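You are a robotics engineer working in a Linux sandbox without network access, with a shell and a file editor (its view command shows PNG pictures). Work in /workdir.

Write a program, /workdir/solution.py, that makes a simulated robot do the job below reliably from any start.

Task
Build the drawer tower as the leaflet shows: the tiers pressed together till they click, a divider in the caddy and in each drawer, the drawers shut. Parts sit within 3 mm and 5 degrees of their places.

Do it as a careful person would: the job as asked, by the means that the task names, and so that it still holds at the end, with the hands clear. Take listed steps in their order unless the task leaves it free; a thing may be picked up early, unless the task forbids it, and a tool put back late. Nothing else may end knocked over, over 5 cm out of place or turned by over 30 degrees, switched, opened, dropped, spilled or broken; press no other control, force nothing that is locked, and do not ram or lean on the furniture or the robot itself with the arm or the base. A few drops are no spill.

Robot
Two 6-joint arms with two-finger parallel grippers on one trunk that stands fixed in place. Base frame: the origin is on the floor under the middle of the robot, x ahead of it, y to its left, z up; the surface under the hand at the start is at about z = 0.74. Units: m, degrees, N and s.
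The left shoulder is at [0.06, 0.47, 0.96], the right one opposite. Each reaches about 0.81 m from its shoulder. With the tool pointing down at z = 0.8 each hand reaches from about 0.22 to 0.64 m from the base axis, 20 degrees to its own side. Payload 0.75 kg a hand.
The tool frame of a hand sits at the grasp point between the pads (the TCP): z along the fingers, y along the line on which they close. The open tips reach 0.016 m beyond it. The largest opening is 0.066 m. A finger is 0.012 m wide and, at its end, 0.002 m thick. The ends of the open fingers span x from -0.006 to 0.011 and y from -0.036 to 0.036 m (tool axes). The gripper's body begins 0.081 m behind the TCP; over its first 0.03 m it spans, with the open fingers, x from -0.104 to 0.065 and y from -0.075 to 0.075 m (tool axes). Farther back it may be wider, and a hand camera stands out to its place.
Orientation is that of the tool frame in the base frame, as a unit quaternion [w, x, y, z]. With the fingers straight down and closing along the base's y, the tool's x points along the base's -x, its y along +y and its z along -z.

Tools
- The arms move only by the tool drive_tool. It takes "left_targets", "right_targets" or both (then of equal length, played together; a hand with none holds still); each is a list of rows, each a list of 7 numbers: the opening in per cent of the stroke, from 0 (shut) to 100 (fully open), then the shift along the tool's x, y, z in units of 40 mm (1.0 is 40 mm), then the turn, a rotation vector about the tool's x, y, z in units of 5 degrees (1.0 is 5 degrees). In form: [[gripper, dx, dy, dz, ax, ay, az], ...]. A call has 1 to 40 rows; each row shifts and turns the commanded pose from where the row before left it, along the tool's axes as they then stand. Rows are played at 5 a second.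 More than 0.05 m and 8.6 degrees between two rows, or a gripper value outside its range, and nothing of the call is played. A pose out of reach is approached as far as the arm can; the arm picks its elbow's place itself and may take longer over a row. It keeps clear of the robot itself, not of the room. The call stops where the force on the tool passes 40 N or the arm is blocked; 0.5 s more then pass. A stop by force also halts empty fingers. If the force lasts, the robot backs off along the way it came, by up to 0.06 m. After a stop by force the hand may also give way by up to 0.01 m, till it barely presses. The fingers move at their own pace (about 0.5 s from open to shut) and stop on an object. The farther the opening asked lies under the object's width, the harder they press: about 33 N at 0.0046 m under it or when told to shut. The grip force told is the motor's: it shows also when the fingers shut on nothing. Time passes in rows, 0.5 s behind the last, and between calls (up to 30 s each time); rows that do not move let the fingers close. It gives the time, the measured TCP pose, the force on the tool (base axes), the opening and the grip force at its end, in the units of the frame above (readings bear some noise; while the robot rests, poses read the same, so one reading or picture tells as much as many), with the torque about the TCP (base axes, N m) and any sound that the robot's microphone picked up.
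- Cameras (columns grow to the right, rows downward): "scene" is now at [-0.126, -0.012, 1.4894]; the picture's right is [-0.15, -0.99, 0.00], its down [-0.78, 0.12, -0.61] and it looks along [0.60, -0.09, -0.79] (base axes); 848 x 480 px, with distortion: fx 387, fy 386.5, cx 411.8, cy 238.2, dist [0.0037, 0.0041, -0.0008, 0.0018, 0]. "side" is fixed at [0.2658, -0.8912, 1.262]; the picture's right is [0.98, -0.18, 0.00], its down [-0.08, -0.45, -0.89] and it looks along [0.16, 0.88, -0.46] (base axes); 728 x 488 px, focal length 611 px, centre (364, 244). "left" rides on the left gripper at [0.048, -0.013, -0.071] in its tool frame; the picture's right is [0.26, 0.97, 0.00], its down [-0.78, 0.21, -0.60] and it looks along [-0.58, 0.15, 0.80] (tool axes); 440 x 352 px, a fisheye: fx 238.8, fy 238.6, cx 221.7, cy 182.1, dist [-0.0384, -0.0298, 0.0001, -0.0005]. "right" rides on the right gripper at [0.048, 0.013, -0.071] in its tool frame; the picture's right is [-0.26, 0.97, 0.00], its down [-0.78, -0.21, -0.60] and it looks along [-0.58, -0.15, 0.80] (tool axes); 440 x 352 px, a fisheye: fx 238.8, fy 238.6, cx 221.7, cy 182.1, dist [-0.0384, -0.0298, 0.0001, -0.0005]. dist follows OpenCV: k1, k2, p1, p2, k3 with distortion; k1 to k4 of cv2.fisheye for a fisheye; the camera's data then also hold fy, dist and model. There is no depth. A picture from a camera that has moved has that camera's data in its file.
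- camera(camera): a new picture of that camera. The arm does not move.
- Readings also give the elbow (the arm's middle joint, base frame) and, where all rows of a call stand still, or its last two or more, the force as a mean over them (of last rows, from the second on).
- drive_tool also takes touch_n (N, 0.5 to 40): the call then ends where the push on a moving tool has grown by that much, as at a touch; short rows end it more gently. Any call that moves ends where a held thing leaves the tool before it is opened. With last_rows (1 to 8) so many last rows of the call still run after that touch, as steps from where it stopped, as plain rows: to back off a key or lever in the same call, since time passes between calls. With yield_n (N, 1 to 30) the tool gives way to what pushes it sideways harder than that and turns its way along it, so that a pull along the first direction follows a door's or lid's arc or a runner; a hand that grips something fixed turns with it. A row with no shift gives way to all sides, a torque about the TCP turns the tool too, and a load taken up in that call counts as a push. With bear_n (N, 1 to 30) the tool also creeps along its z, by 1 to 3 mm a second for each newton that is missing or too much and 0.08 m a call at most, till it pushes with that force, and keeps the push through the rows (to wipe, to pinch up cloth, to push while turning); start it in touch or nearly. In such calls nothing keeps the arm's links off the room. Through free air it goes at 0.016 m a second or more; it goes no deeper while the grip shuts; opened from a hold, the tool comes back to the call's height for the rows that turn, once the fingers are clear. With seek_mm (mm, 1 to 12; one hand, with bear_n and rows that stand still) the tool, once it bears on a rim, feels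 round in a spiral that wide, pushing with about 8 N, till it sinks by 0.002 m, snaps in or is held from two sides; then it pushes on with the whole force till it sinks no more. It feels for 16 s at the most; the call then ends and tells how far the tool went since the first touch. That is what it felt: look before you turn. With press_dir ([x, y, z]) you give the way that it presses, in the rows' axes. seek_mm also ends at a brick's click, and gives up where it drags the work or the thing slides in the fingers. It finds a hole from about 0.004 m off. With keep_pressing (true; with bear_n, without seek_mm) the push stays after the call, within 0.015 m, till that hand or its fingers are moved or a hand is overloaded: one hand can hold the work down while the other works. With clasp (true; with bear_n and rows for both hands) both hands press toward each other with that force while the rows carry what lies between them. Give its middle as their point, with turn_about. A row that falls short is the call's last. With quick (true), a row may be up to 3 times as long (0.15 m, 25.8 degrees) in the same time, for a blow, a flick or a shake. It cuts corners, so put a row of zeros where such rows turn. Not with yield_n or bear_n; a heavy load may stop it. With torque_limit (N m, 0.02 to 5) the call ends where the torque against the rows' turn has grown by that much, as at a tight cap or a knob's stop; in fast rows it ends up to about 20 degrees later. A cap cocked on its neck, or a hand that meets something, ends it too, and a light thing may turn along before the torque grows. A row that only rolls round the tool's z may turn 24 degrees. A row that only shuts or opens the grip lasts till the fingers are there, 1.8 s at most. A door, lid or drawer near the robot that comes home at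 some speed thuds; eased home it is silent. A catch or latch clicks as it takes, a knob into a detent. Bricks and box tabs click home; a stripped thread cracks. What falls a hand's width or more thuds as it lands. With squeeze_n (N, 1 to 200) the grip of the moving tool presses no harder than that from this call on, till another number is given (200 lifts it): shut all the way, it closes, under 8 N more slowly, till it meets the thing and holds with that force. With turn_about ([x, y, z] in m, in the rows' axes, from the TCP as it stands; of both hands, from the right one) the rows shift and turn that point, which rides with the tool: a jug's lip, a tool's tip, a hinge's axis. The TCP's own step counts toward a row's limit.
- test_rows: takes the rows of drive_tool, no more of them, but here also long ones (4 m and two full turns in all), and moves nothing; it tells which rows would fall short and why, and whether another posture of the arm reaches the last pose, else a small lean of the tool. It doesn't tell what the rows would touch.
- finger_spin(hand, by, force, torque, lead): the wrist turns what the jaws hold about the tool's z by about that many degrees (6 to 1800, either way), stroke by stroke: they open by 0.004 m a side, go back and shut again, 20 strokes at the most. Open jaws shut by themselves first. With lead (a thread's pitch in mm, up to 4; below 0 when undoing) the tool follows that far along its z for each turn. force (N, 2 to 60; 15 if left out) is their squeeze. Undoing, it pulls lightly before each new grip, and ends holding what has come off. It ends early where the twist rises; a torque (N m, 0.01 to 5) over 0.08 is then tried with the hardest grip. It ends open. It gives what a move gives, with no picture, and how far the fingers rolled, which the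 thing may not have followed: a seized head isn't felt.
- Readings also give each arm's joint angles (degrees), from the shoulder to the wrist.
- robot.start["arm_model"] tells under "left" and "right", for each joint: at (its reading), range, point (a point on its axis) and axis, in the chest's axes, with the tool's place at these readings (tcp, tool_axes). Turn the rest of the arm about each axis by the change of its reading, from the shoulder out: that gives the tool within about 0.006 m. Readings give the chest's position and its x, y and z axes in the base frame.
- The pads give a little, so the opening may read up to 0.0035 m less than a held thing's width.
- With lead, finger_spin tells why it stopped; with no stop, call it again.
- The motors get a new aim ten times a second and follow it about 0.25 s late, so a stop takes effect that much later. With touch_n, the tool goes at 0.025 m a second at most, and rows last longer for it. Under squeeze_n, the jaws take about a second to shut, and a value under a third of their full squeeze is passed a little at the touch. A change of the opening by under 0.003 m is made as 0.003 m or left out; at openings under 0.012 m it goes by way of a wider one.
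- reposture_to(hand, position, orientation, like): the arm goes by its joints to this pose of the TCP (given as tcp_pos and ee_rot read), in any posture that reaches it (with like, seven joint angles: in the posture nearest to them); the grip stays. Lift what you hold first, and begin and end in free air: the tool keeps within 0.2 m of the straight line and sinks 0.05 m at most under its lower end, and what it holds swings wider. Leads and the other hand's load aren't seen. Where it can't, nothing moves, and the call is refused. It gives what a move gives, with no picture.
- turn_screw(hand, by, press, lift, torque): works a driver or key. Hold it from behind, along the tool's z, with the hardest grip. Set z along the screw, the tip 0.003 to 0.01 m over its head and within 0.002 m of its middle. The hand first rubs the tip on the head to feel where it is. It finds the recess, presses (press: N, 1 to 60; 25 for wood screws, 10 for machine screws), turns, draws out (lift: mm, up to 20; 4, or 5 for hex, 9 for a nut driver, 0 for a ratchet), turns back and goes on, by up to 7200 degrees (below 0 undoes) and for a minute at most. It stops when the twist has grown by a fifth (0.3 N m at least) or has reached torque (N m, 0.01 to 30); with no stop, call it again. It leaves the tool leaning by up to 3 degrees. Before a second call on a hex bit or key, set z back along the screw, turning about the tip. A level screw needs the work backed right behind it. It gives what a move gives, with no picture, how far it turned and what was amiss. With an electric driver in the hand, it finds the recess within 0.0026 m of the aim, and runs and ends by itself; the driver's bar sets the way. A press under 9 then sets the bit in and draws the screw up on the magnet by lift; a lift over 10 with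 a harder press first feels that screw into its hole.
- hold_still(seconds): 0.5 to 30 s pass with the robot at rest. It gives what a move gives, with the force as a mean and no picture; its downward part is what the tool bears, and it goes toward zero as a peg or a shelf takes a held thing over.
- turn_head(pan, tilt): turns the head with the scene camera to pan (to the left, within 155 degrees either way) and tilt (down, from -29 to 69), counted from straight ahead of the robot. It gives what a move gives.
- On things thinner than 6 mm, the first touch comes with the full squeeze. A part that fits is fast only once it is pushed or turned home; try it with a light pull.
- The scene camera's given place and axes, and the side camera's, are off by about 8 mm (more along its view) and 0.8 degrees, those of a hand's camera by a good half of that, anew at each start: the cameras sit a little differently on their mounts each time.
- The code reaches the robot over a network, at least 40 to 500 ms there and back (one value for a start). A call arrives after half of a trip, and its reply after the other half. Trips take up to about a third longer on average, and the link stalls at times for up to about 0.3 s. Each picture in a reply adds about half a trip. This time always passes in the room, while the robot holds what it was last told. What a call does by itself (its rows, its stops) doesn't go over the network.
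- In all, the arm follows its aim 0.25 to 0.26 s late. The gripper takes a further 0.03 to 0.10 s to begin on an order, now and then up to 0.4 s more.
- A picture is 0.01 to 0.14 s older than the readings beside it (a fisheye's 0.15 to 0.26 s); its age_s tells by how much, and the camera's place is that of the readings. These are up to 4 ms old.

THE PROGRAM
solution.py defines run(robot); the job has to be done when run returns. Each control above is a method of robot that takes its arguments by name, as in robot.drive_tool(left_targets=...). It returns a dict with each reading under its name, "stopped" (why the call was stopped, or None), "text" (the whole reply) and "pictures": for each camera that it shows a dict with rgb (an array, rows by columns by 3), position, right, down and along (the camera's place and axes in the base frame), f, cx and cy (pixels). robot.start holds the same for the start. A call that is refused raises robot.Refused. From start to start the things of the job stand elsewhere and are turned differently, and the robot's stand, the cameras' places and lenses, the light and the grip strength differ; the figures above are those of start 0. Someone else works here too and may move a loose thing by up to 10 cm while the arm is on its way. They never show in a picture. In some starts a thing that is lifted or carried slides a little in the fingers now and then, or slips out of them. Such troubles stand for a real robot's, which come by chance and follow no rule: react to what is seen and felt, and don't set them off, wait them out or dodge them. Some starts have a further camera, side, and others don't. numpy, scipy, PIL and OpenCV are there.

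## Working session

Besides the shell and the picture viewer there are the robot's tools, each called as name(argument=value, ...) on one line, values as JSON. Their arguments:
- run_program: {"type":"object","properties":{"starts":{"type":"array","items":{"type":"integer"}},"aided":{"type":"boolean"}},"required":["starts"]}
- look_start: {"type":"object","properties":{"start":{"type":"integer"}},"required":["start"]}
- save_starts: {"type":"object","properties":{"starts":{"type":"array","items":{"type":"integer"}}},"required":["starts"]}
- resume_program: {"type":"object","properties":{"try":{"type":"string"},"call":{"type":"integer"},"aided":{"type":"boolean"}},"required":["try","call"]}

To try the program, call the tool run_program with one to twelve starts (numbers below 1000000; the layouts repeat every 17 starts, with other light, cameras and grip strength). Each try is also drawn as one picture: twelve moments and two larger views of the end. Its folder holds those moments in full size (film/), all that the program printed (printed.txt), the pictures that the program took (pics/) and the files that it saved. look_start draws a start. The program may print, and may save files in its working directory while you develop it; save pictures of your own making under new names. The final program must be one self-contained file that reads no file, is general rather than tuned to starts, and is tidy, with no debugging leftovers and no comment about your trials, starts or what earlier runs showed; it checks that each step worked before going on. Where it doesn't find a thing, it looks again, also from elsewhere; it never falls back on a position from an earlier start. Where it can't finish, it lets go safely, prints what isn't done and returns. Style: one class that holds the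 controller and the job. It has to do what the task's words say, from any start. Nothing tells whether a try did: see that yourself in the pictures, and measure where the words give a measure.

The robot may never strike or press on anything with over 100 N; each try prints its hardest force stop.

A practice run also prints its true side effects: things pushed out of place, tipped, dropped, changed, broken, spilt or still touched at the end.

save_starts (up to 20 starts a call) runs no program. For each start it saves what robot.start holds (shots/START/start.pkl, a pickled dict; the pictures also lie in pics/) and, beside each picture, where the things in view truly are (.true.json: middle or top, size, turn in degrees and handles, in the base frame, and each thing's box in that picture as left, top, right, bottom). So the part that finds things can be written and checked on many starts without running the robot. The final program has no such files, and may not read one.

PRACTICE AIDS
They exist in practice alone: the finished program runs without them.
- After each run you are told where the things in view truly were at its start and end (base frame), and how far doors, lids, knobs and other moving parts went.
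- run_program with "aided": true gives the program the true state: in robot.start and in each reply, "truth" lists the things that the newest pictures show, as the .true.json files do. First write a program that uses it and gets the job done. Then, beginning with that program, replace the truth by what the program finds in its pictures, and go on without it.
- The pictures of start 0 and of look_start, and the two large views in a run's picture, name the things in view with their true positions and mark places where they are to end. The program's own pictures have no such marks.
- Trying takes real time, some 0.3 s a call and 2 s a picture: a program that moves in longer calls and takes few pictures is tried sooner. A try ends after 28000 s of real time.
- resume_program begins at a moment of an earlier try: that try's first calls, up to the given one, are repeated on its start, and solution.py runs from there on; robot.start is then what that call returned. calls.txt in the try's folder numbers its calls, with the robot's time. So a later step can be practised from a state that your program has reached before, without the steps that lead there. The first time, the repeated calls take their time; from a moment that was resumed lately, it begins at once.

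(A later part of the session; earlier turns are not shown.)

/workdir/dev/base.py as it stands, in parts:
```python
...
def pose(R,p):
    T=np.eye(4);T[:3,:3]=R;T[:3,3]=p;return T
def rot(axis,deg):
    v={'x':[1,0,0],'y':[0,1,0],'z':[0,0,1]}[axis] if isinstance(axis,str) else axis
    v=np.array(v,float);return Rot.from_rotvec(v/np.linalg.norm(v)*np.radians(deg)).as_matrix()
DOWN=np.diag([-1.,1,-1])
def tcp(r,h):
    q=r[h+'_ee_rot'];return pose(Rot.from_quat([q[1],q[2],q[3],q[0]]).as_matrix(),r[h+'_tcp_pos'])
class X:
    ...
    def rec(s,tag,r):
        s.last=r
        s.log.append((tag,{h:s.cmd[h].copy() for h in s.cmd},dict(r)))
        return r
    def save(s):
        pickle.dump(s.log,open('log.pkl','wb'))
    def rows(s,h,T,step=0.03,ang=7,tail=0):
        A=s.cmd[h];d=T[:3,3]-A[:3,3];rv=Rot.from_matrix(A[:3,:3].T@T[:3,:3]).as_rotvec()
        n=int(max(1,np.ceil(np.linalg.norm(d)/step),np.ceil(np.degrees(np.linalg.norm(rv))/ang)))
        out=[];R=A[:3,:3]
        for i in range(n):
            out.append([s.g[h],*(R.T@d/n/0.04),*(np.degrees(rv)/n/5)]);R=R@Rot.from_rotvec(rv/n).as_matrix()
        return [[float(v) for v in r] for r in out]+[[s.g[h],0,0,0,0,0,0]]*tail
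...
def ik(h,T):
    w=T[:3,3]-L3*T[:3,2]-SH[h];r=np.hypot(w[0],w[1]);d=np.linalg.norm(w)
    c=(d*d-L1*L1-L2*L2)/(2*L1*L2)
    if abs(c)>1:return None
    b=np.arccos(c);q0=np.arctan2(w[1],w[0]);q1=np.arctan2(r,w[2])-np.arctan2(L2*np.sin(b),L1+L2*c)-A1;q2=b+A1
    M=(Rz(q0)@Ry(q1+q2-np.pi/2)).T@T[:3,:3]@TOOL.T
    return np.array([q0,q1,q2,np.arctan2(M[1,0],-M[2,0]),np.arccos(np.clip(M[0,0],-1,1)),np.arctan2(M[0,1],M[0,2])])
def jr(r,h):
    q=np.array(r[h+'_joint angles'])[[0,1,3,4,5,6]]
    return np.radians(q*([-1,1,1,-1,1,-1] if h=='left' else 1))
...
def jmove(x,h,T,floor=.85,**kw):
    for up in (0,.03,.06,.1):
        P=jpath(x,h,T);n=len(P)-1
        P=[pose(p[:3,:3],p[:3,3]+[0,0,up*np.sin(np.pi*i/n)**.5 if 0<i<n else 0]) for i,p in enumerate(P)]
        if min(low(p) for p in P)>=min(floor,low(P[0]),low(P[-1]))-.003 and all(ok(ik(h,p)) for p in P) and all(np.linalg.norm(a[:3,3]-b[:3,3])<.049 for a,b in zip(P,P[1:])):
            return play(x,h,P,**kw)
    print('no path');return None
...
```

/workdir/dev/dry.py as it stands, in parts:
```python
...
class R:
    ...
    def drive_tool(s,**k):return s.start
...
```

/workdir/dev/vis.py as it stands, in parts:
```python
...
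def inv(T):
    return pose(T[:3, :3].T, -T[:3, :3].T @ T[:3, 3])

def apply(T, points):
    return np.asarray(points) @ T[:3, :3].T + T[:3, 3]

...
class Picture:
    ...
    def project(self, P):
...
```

View /workdir/tmp/a.png

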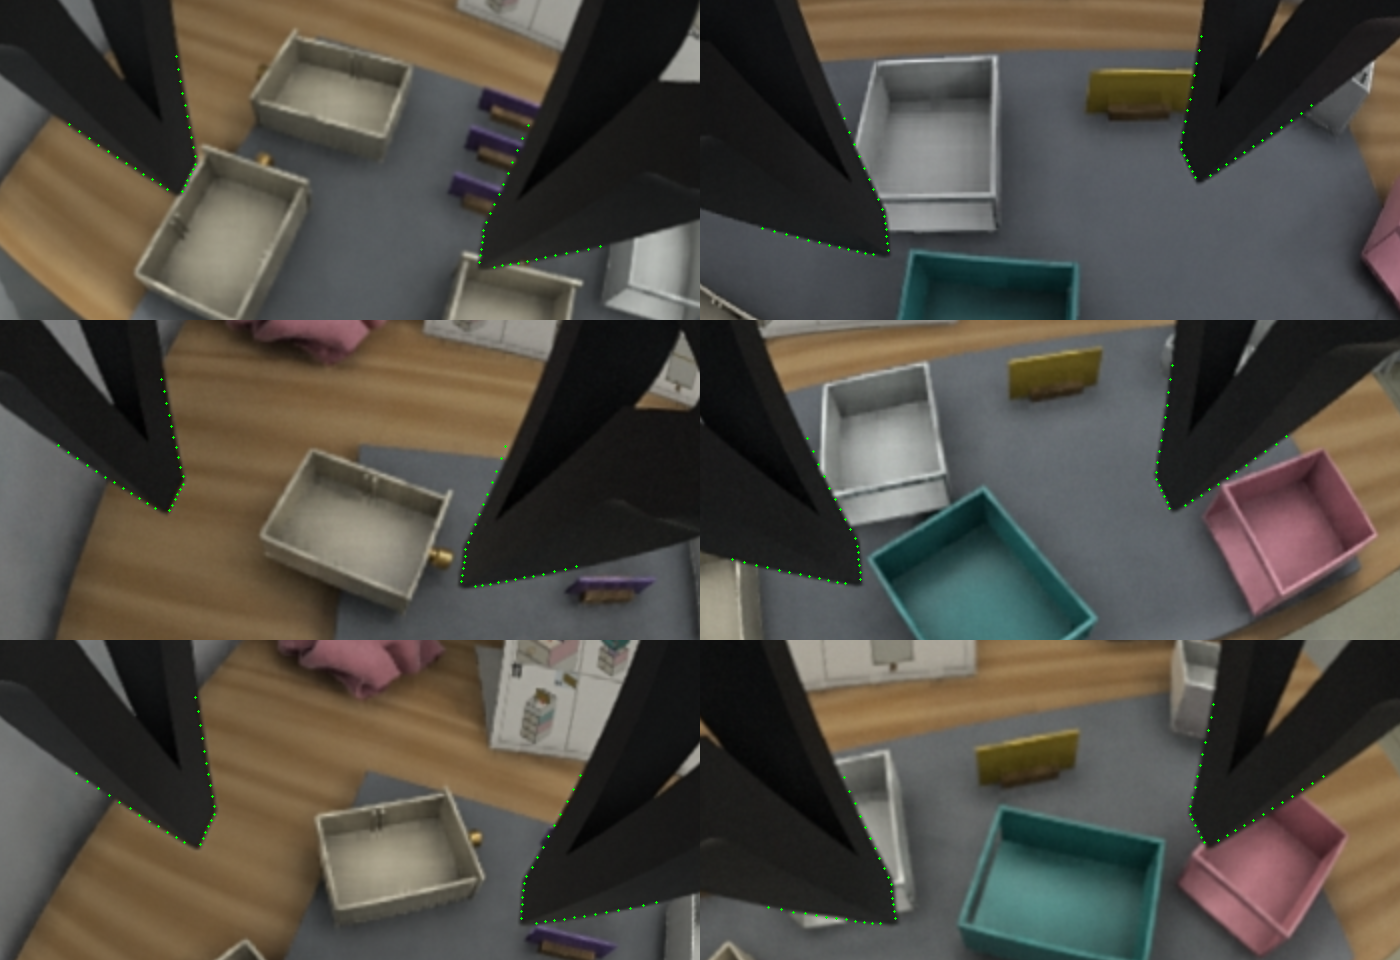

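```bash
cd /workdir
cat > dev/e5.py <<'EOF'
def run(robot):
    x=X(robot)
    h='right'
    jmove(x,'left',pose(DOWN,[.33,.42,1.1]))
    T0=pose(rot('y',-15)@DOWN,[.36,-.03,.9])
    jmove(x,h,T0)
    def step(tag,d,st=.03,tail=0):
        T=pose(T0[:3,:3],T0[:3,3]+np.array(d)/1e3);rows=x.rows(h,T,step=st,tail=tail);r=robot.drive_tool(right_targets=rows);x.cmd[h]=T;x.rec('s',r)
        M=tcp(r,h)
        print(tag,d,((M[:3,3]-T0[:3,3])*1e3).round(1),np.degrees(Rot.from_matrix(M[:3,:3]@T[:3,:3].T).as_rotvec()).round(1),np.degrees(jr(r,h)-ik(h,T)).round(1))
    for i in range(4):step('zero',[0,0,0],tail=3)
    for i in range(5):step('fast',[0,0,30]);step('fast',[0,0,0])
    for i in range(5):step('slow',[0,0,30]);step('slow',[0,0,0],.002,2)
    for k in range(2):
        for z in range(-2,-21,-2):step('stair',[0,0,z])
        step('up',[0,0,30]);step('slow',[0,0,0],.002,2)
    for k in range(2):
        for y in(1,2,3,2,1,0,-1,-2,-1,0):step('y',[0,y,0])
    x.save()
EOF
cat dev/base.py dev/e5.py > solution.py
```

```text
(no output)
```

run_program(starts=[0])

```text
start 0: the program ran to its end; ended at 100 s after 70 calls; force stops 0; side effects: none; picture: runs/006_start0/film.png
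truly, at the start (base frame, m): small cream drawer middle [0.388, 0.112, 0.773], turned 83.0 degrees; low purple divider middle [0.501, 0.124, 0.767], turned -102.0 degrees; small cream drawer middle [0.435, 0.315, 0.773], turned 81.0 degrees; low purple divider middle [0.548, 0.114, 0.767], turned -102.0 degrees; small cream drawer middle [0.578, 0.276, 0.773], turned 172.0 degrees; low purple divider middle [0.595, 0.104, 0.767], turned -102.0 degrees; tall yellow divider middle [0.486, -0.19, 0.776], turned -102.0 degrees; pink casing middle [0.319, -0.362, 0.778], turned -40.0 degrees; teal casing middle [0.36, -0.165, 0.778], turned 60.0 degrees; white brush caddy middle [0.483, -0.411, 0.786], turned -19.0 degrees; grey work board middle [0.43, -0.02, 0.752], turned -102.0 degrees; white casing middle [0.474, -0.029, 0.778], turned -102.0 degrees
truly, at the end (base frame, m): small cream drawer middle [0.388, 0.112, 0.773], turned 83.0 degrees; low purple divider middle [0.501, 0.124, 0.767], turned -102.0 degrees; small cream drawer middle [0.435, 0.315, 0.773], turned 81.0 degrees; low purple divider middle [0.548, 0.114, 0.767], turned -102.0 degrees; small cream drawer middle [0.578, 0.276, 0.773], turned 172.0 degrees; low purple divider middle [0.595, 0.104, 0.767], turned -102.0 degrees; tall yellow divider middle [0.486, -0.19, 0.776], turned -102.0 degrees; pink casing middle [0.319, -0.362, 0.778], turned -40.0 degrees; teal casing middle [0.36, -0.165, 0.778], turned 60.0 degrees; white brush caddy middle [0.483, -0.411, 0.786], turned -19.0 degrees; grey work board middle [0.43, -0.02, 0.752], turned -102.0 degrees; white casing middle [0.474, -0.029, 0.778], turned -102.0 degrees; drawer tower leaflet middle [0.785, -0.062, 0.873], turned -108.0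 degrees
  5.2] [ 0.6 -0.1  0.1] [ 0.1 -0.7 -0.2  0.3  0.3 -0.1]
stair [0, 0, -4] [-1.3  1.5  3. ] [ 0.6 -0.1  0.1] [ 0.1 -0.6 -0.3  0.2  0.3 -0.1]
stair [0, 0, -6] [-1.  2.  1.] [ 0.6 -0.1 -0. ] [ 0.1 -0.5 -0.4  0.3  0.4 -0.1]
stair [0, 0, -8] [-1.6  1.4 -0.7] [ 0.6 -0.1  0.1] [ 0.1 -0.6 -0.3  0.3  0.4 -0.1]
stair [0, 0, -10] [-1.7  1.2 -2.6] [ 0.6 -0.2  0.2] [ 0.1 -0.8 -0.2  0.3  0.4 -0.2]
stair [0, 0, -12] [-1.9  1.1 -4. ] [ 0.6 -0.2  0.2] [ 0.1 -0.8 -0.1  0.3  0.4 -0.2]
stair [0, 0, -14] [-1.8  1.3 -7. ] [ 0.4 -0.2  0.2] [ 0.1 -0.6 -0.1  0.3  0.4 -0.2]
stair [0, 0, -16] [-1.4  1.7 -8. ] [ 0.7 -0.2  0.1] [ 0.1 -0.7 -0.3  0.3  0.4 -0.2]
stair [0, 0, -18] [ -1.4   1.7 -10. ] [ 0.7 -0.2  0.2] [ 0.1 -0.7 -0.4  0.4  0.3 -0.3]
stair [0, 0, -20] [ -1.5   1.5 -12. ] [ 0.7 -0.2  0.1] [ 0.1 -0.7 -0.2  0.3  0.3 -0.2]
up [0, 0, 30] [-0.7  0.7 17.9] [-1.2  0.6 -0. ] [ 0.1  1.6 -0.6  0.   0.2  0. ]
slow [0, 0, 0] [-1.7  0.6  2.3] [0.1 0.2 0. ] [ 0.1 -0.  -0.3  0.3  0.5 -0.1]
y [0, 1, 0] [-1.7  0.6  2.3] [0.1 0.2 0. ] [ 0.1 -0.2  0.   0.3  0.4 -0.1]
y [0, 2, 0] [-1.7  0.6  2.3] [0.1 0.2 0. ] [ 0.  -0.4  0.2  0.2  0.2 -0.2]
y [0, 3, 0] [-2.1  1.3  2.5] [0.1 0.2 0. ] [ 0.1 -0.6  0.6  0.2  0.1 -0.1]
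y [0, 2, 0] [-2.5  1.7  2.5] [0.1 0.2 0. ] [ 0.1 -0.4  0.2  0.2  0.2 -0.1]
y [0, 1, 0] [-2.5  1.7  2.5] [0.1 0.2 0. ] [ 0.2 -0.2 -0.1  0.3  0.4 -0. ]
y [0, 0, 0] [-2.5  1.7  2.5] [0.1 0.2 0. ] [ 0.2 -0.  -0.4  0.3  0.5 -0. ]
y [0, -1, 0] [-2.6  1.2  1.7] [0.1 0.2 0. ] [ 0.3  0.1 -0.5  0.3  0.5  0. ]
y [0, -2, 0] [-2.4  0.7  1.2] [0.  0.2 0. ] [ 0.4  0.3 -0.7  0.3  0.7  0. ]
y [0, -1, 0] [-2.6  0.4  0.5] [-0.   0.3  0.1] [ 0.3  0.1 -0.3  0.3  0.3  0. ]
y [0, 0, 0] [-2.6  0.5  0.5] [-0.   0.3  0.1] [ 0.2 -0.   0.   0.3  0.2 -0. ]
y [0, 1, 0] [-2.   1.7  2.5] [0.2 0.1 0. ] [ 0.2 -0.2 -0.1  0.3  0.2 -0. ]
y [0, 2, 0] [-1.8  2.1  3.3] [ 0.2  0.1 -0.1] [ 0.1 -0.4  0.1  0.2  0.1 -0.1]
y [0, 3, 0] [-1.2  3.1  4.5] [ 0.3 -0.1  0. ] [ 0.1 -0.5 -0.   0.2  0.3 -0.1]
y [0, 2, 0] [-1.1  3.1  4.6] [ 0.4 -0.1 -0.1] [ 0.1 -0.3 -0.4  0.2  0.4 -0.1]
y [0, 1, 0] [-1.6  2.3  3.3] [ 0.2  0.1 -0.1] [ 0.2 -0.1 -0.5  0.3  0.6 -0. ]
y [0, 0, 0] [-2.3  1.1  1.1] [0.  0.2 0. ] [ 0.2  0.1 -0.4  0.3  0.5 -0. ]
y [0, -1, 0] [-2.9  0.4 -0.7] [-0.2  0.3  0.1] [ 0.3  0.2 -0.3  0.3  0.4  0. ]
y [0, -2, 0] [-3.6 -0.9 -2.7] [-0.4  0.4  0.1] [ 0.4  0.4 -0.2  0.3  0.4  0. ]
y [0, -1, 0] [-3.6 -0.9 -2.8] [-0.4  0.4  0.1] [0.3 0.2 0.1 0.3 0.2 0. ]
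y [0, 0, 0] [-3.6 -0.9 -2.8] [-0.4  0.4  0.1] [ 0.2  0.1  0.4  0.3  0.1 -0. ]
```

```bash
cd /workdir; sed -n 3,45p runs/006_start0/printed.txt | cut -c1-150
```

```text
zero [0, 0, 0] [2.2 1.8 6.8] [ 0.8 -0.3 -0.1] [-0.2 -0.3 -0.8  0.3  0.2 -0.3]
zero [0, 0, 0] [2.2 1.8 6.8] [ 0.8 -0.3 -0.1] [-0.2 -0.3 -0.8  0.3  0.2 -0.3]
zero [0, 0, 0] [2.2 1.8 6.8] [ 0.8 -0.3 -0.1] [-0.2 -0.3 -0.7  0.3  0.2 -0.3]
zero [0, 0, 0] [2.2 1.8 6.8] [ 0.8 -0.3 -0.1] [-0.2 -0.3 -0.7  0.3  0.2 -0.3]
fast [0, 0, 30] [ 1.4 -0.1 19.8] [-0.8  0.3 -0.4] [-0.1  1.3 -0.3 -0.1 -0.1  0.3]
fast [0, 0, 0] [1.2 2.5 6.2] [ 0.8 -0.3 -0.1] [-0.1 -0.1 -0.9  0.3  0.3 -0.2]
fast [0, 0, 30] [-0.1 -1.4 16.7] [-1.   0.5 -0.1] [-0.1  1.3  0.3 -0.1 -0.4  0.1]
fast [0, 0, 0] [1.1 2.1 7. ] [ 0.6 -0.2  0.1] [-0.1 -0.2 -0.9  0.3  0.5 -0.4]
fast [0, 0, 30] [ 0.1 -2.1 16.4] [-1.2  0.6 -0. ] [-0.2  1.3  0.3  0.  -0.2 -0.1]
fast [0, 0, 0] [1.  1.3 6.4] [ 0.5 -0.1  0.1] [-0.1 -0.2 -0.7  0.3  0.5 -0.3]
fast [0, 0, 30] [ 0.2 -1.9 16.8] [-1.1  0.6 -0.1] [-0.2  1.3  0.2 -0.1 -0.2  0.1]
fast [0, 0, 0] [0.7 1.2 6.7] [ 0.4 -0.1 -0.1] [-0.1 -0.2 -0.8  0.3  0.7 -0.3]
fast [0, 0, 30] [-1.1 -2.1 18.2] [-1.2  0.6 -0.3] [ 0.   1.1  0.3  0.  -0.   0.1]
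fast [0, 0, 0] [-0.5  0.9  6.6] [ 0.5 -0.1 -0.1] [ 0.  -0.4 -0.4  0.3  0.4 -0.1]
slow [0, 0, 30] [-1.1 -1.5 18.8] [-1.2  0.6 -0. ] [0.  1.1 0.1 0.  0.1 0.1]
slow [0, 0, 0] [-0.3  2.1  6.9] [ 0.6 -0.1  0.2] [ 0.  -0.4 -0.6  0.3  0.4 -0.3]
slow [0, 0, 30] [-0.6 -0.5 20.1] [-0.9  0.5 -0. ] [ 0.   1.2 -0.2  0.   0.2  0. ]
slow [0, 0, 0] [-0.5  2.2  7.2] [ 0.6 -0.1  0.2] [ 0.  -0.3 -0.7  0.3  0.5 -0.3]
slow [0, 0, 30] [-0.7 -0.6 19.3] [-0.9  0.5 -0. ] [ 0.   1.2 -0.1  0.   0.1  0.1]
slow [0, 0, 0] [-0.5  2.   5.6] [ 0.6 -0.1  0.2] [ 0.  -0.3 -0.5  0.3  0.3 -0.3]
slow [0, 0, 30] [-1.  -1.8 17.1] [-1.3  0.6  0.1] [ 0.   1.2  0.4  0.  -0.2 -0.1]
slow [0, 0, 0] [-0.2  1.3  6.9] [ 0.5 -0.1  0.1] [ 0.  -0.4 -0.6  0.3  0.6 -0.3]
slow [0, 0, 30] [-0.6 -1.2 18.6] [-1.   0.6 -0. ] [ 0.   1.2  0.1  0.  -0.  -0.1]
slow [0, 0, 0] [0.4 2.3 7.5] [ 0.6 -0.1  0.2] [ 0.  -0.2 -0.9  0.4  0.6 -0.4]
stair [0, 0, -2] [0.4 2.5 6.1] [ 0.6 -0.1  0.1] [ 0.  -0.3 -1.1  0.3  0.7 -0.3]
stair [0, 0, -4] [0.1 2.  3.8] [ 0.6 -0.1  0.1] [ 0.  -0.4 -0.8  0.3  0.6 -0.4]
stair [0, 0, -6] [0.  1.6 2.1] [ 0.6 -0.1  0.1] [ 0.  -0.5 -0.6  0.3  0.5 -0.4]
stair [0, 0, -8] [-0.4  1.2 -1. ] [ 0.6 -0.1  0.1] [ 0.  -0.6 -0.3  0.3  0.4 -0.2]
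stair [0, 0, -10] [-0.2  1.4 -2. ] [ 0.7 -0.2 -0. ] [ 0.  -0.6 -0.5  0.3  0.5 -0.2]
stair [0, 0, -12] [-0.7  0.9 -3.9] [ 0.6 -0.2  0.1] [ 0.  -0.7 -0.4  0.4  0.6 -0.3]
stair [0, 0, -14] [-0.3  1.3 -5.3] [ 0.7 -0.2 -0. ] [ 0.  -0.7 -0.4  0.3  0.5 -0.3]
stair [0, 0, -16] [-0.4  0.9 -8.4] [ 0.7 -0.2 -0. ] [ 0.  -0.8 -0.2  0.3  0.2 -0.2]
stair [0, 0, -18] [ -0.5   1.1 -10.2] [ 0.7 -0.2 -0. ] [ 0.  -0.7 -0.3  0.3  0.3 -0.2]
stair [0, 0, -20] [ -0.3   1.1 -12.2] [ 0.7 -0.2 -0. ] [ 0.  -0.6 -0.3  0.3  0.4 -0.1]
up [0, 0, 30] [-1.4 -2.7 19.8] [-1.1  0.6 -0.3] [ 0.   0.9  0.3 -0.1  0.2  0.2]
slow [0, 0, 0] [-1.6  0.9  6.7] [ 0.6 -0.1  0.2] [ 0.1 -0.7 -0.1  0.3  0.2 -0.1]
stair [0, 0, -2] [-1.6  1.2  5.2] [ 0.6 -0.1  0.1] [ 0.1 -0.7 -0.2  0.3  0.3 -0.1]
stair [0, 0, -4] [-1.3  1.5  3. ] [ 0.6 -0.1  0.1] [ 0.1 -0.6 -0.3  0.2  0.3 -0.1]
stair [0, 0, -6] [-1.  2.  1.] [ 0.6 -0.1 -0. ] [ 0.1 -0.5 -0.4  0.3  0.4 -0.1]
stair [0, 0, -8] [-1.6  1.4 -0.7] [ 0.6 -0.1  0.1] [ 0.1 -0.6 -0.3  0.3  0.4 -0.1]
stair [0, 0, -10] [-1.7  1.2 -2.6] [ 0.6 -0.2  0.2] [ 0.1 -0.8 -0.2  0.3  0.4 -0.2]
stair [0, 0, -12] [-1.9  1.1 -4. ] [ 0.6 -0.2  0.2] [ 0.1 -0.8 -0.1  0.3  0.4 -0.2]
stair [0, 0, -14] [-1.8  1.3 -7. ] [ 0.4 -0.2  0.2] [ 0.1 -0.6 -0.1  0.3  0.4 -0.2]
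```

```bash
cd /workdir
cat > tmp/col.py <<'EOF'
import sys;sys.path.insert(0,'dev')
from models import *
import pickle,json,collections
X,Y=np.meshgrid(np.arange(.8,.1,-.003),np.arange(.62,-.62,-.003),indexing='ij')
S=collections.defaultdict(list);ims=[]
for i in range(17):
    s=pickle.load(open(f'shots/{i}/start.pkl','rb'));p=Picture(s['pictures']['scene'])
    uv=p.project(apply(inv(p.read),np.stack([X,Y,X*0+.77],-1))).astype(np.float32)
    top=cv2.remap(p.rgb,uv,None,cv2.INTER_LINEAR)
    m=(X>.33)&(X<.5)&(abs(Y)<.25);ref=np.median(top[m],0)
    L=np.log((top+6)/(ref+6));F=np.stack([L.mean(2),L[...,0]-L[...,1],L[...,2]-L[...,1]],-1)
    ims.append(np.clip((top/ref*100),0,255).astype(np.uint8)[...,::-1])
    for t in json.load(open(f'shots/{i}/pics/000_scene.true.json'))['things']:
        r=.012 if 'divider' in t['name'] else .03
        m=np.hypot(X-t['centre'][0],Y-t['centre'][1])<r
        if not m.any():continue
        f=F[m]
        if 'divider' in t['name']:f=f[np.argsort(-abs(f[:,2]))[:len(f)//3]]
        S[t['name']].append(np.median(f,0))
    S['ref'].append(ref)
    m=(X>.4)&(X<.55)&(Y>.45)&(Y<.5);S['wood'].append(np.median(F[m],0))
for k,v in S.items():print(k,np.percentile(v,[10,50,90],axis=0).T.round(2).tolist())
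cv2.imwrite('tmp/a.png',np.vstack([np.hstack(ims[i:i+4]) for i in(0,4,8,12)]))
EOF
python tmp/col.py
```

```text
small cream drawer [[0.2, 0.35, 0.49], [0.08, 0.09, 0.11], [-0.17, -0.15, -0.13]]
low purple divider [[-0.9, -0.8, -0.64], [0.23, 0.28, 0.34], [-0.34, 0.36, 0.48]]
tall yellow divider [[-0.78, -0.71, -0.52], [0.18, 0.19, 0.23], [-1.01, -0.81, -0.41]]
pink casing [[0.14, 0.27, 0.32], [0.41, 0.43, 0.47], [0.06, 0.07, 0.07]]
teal casing [[0.06, 0.16, 0.2], [-0.47, -0.33, -0.29], [-0.03, -0.03, -0.02]]
white brush caddy [[0.1, 0.34, 0.52], [0.02, 0.04, 0.05], [-0.05, -0.04, -0.03]]
grey work board [[0.41, 0.49, 0.58], [0.02, 0.04, 0.05], [-0.04, -0.04, -0.03]]
white casing [[0.51, 0.54, 0.62], [0.02, 0.04, 0.05], [-0.05, -0.04, -0.04]]
ref [[62.77, 85.17, 98.28], [69.64, 89.32, 101.57], [70.95, 87.93, 103.79]]
wood [[-0.09, -0.04, 0.01], [0.23, 0.26, 0.27], [-0.39, -0.37, -0.34]]
drawer tower leaflet [[0.64, 0.64, 0.64], [0.07, 0.07, 0.07], [-0.06, -0.06, -0.06]]
```

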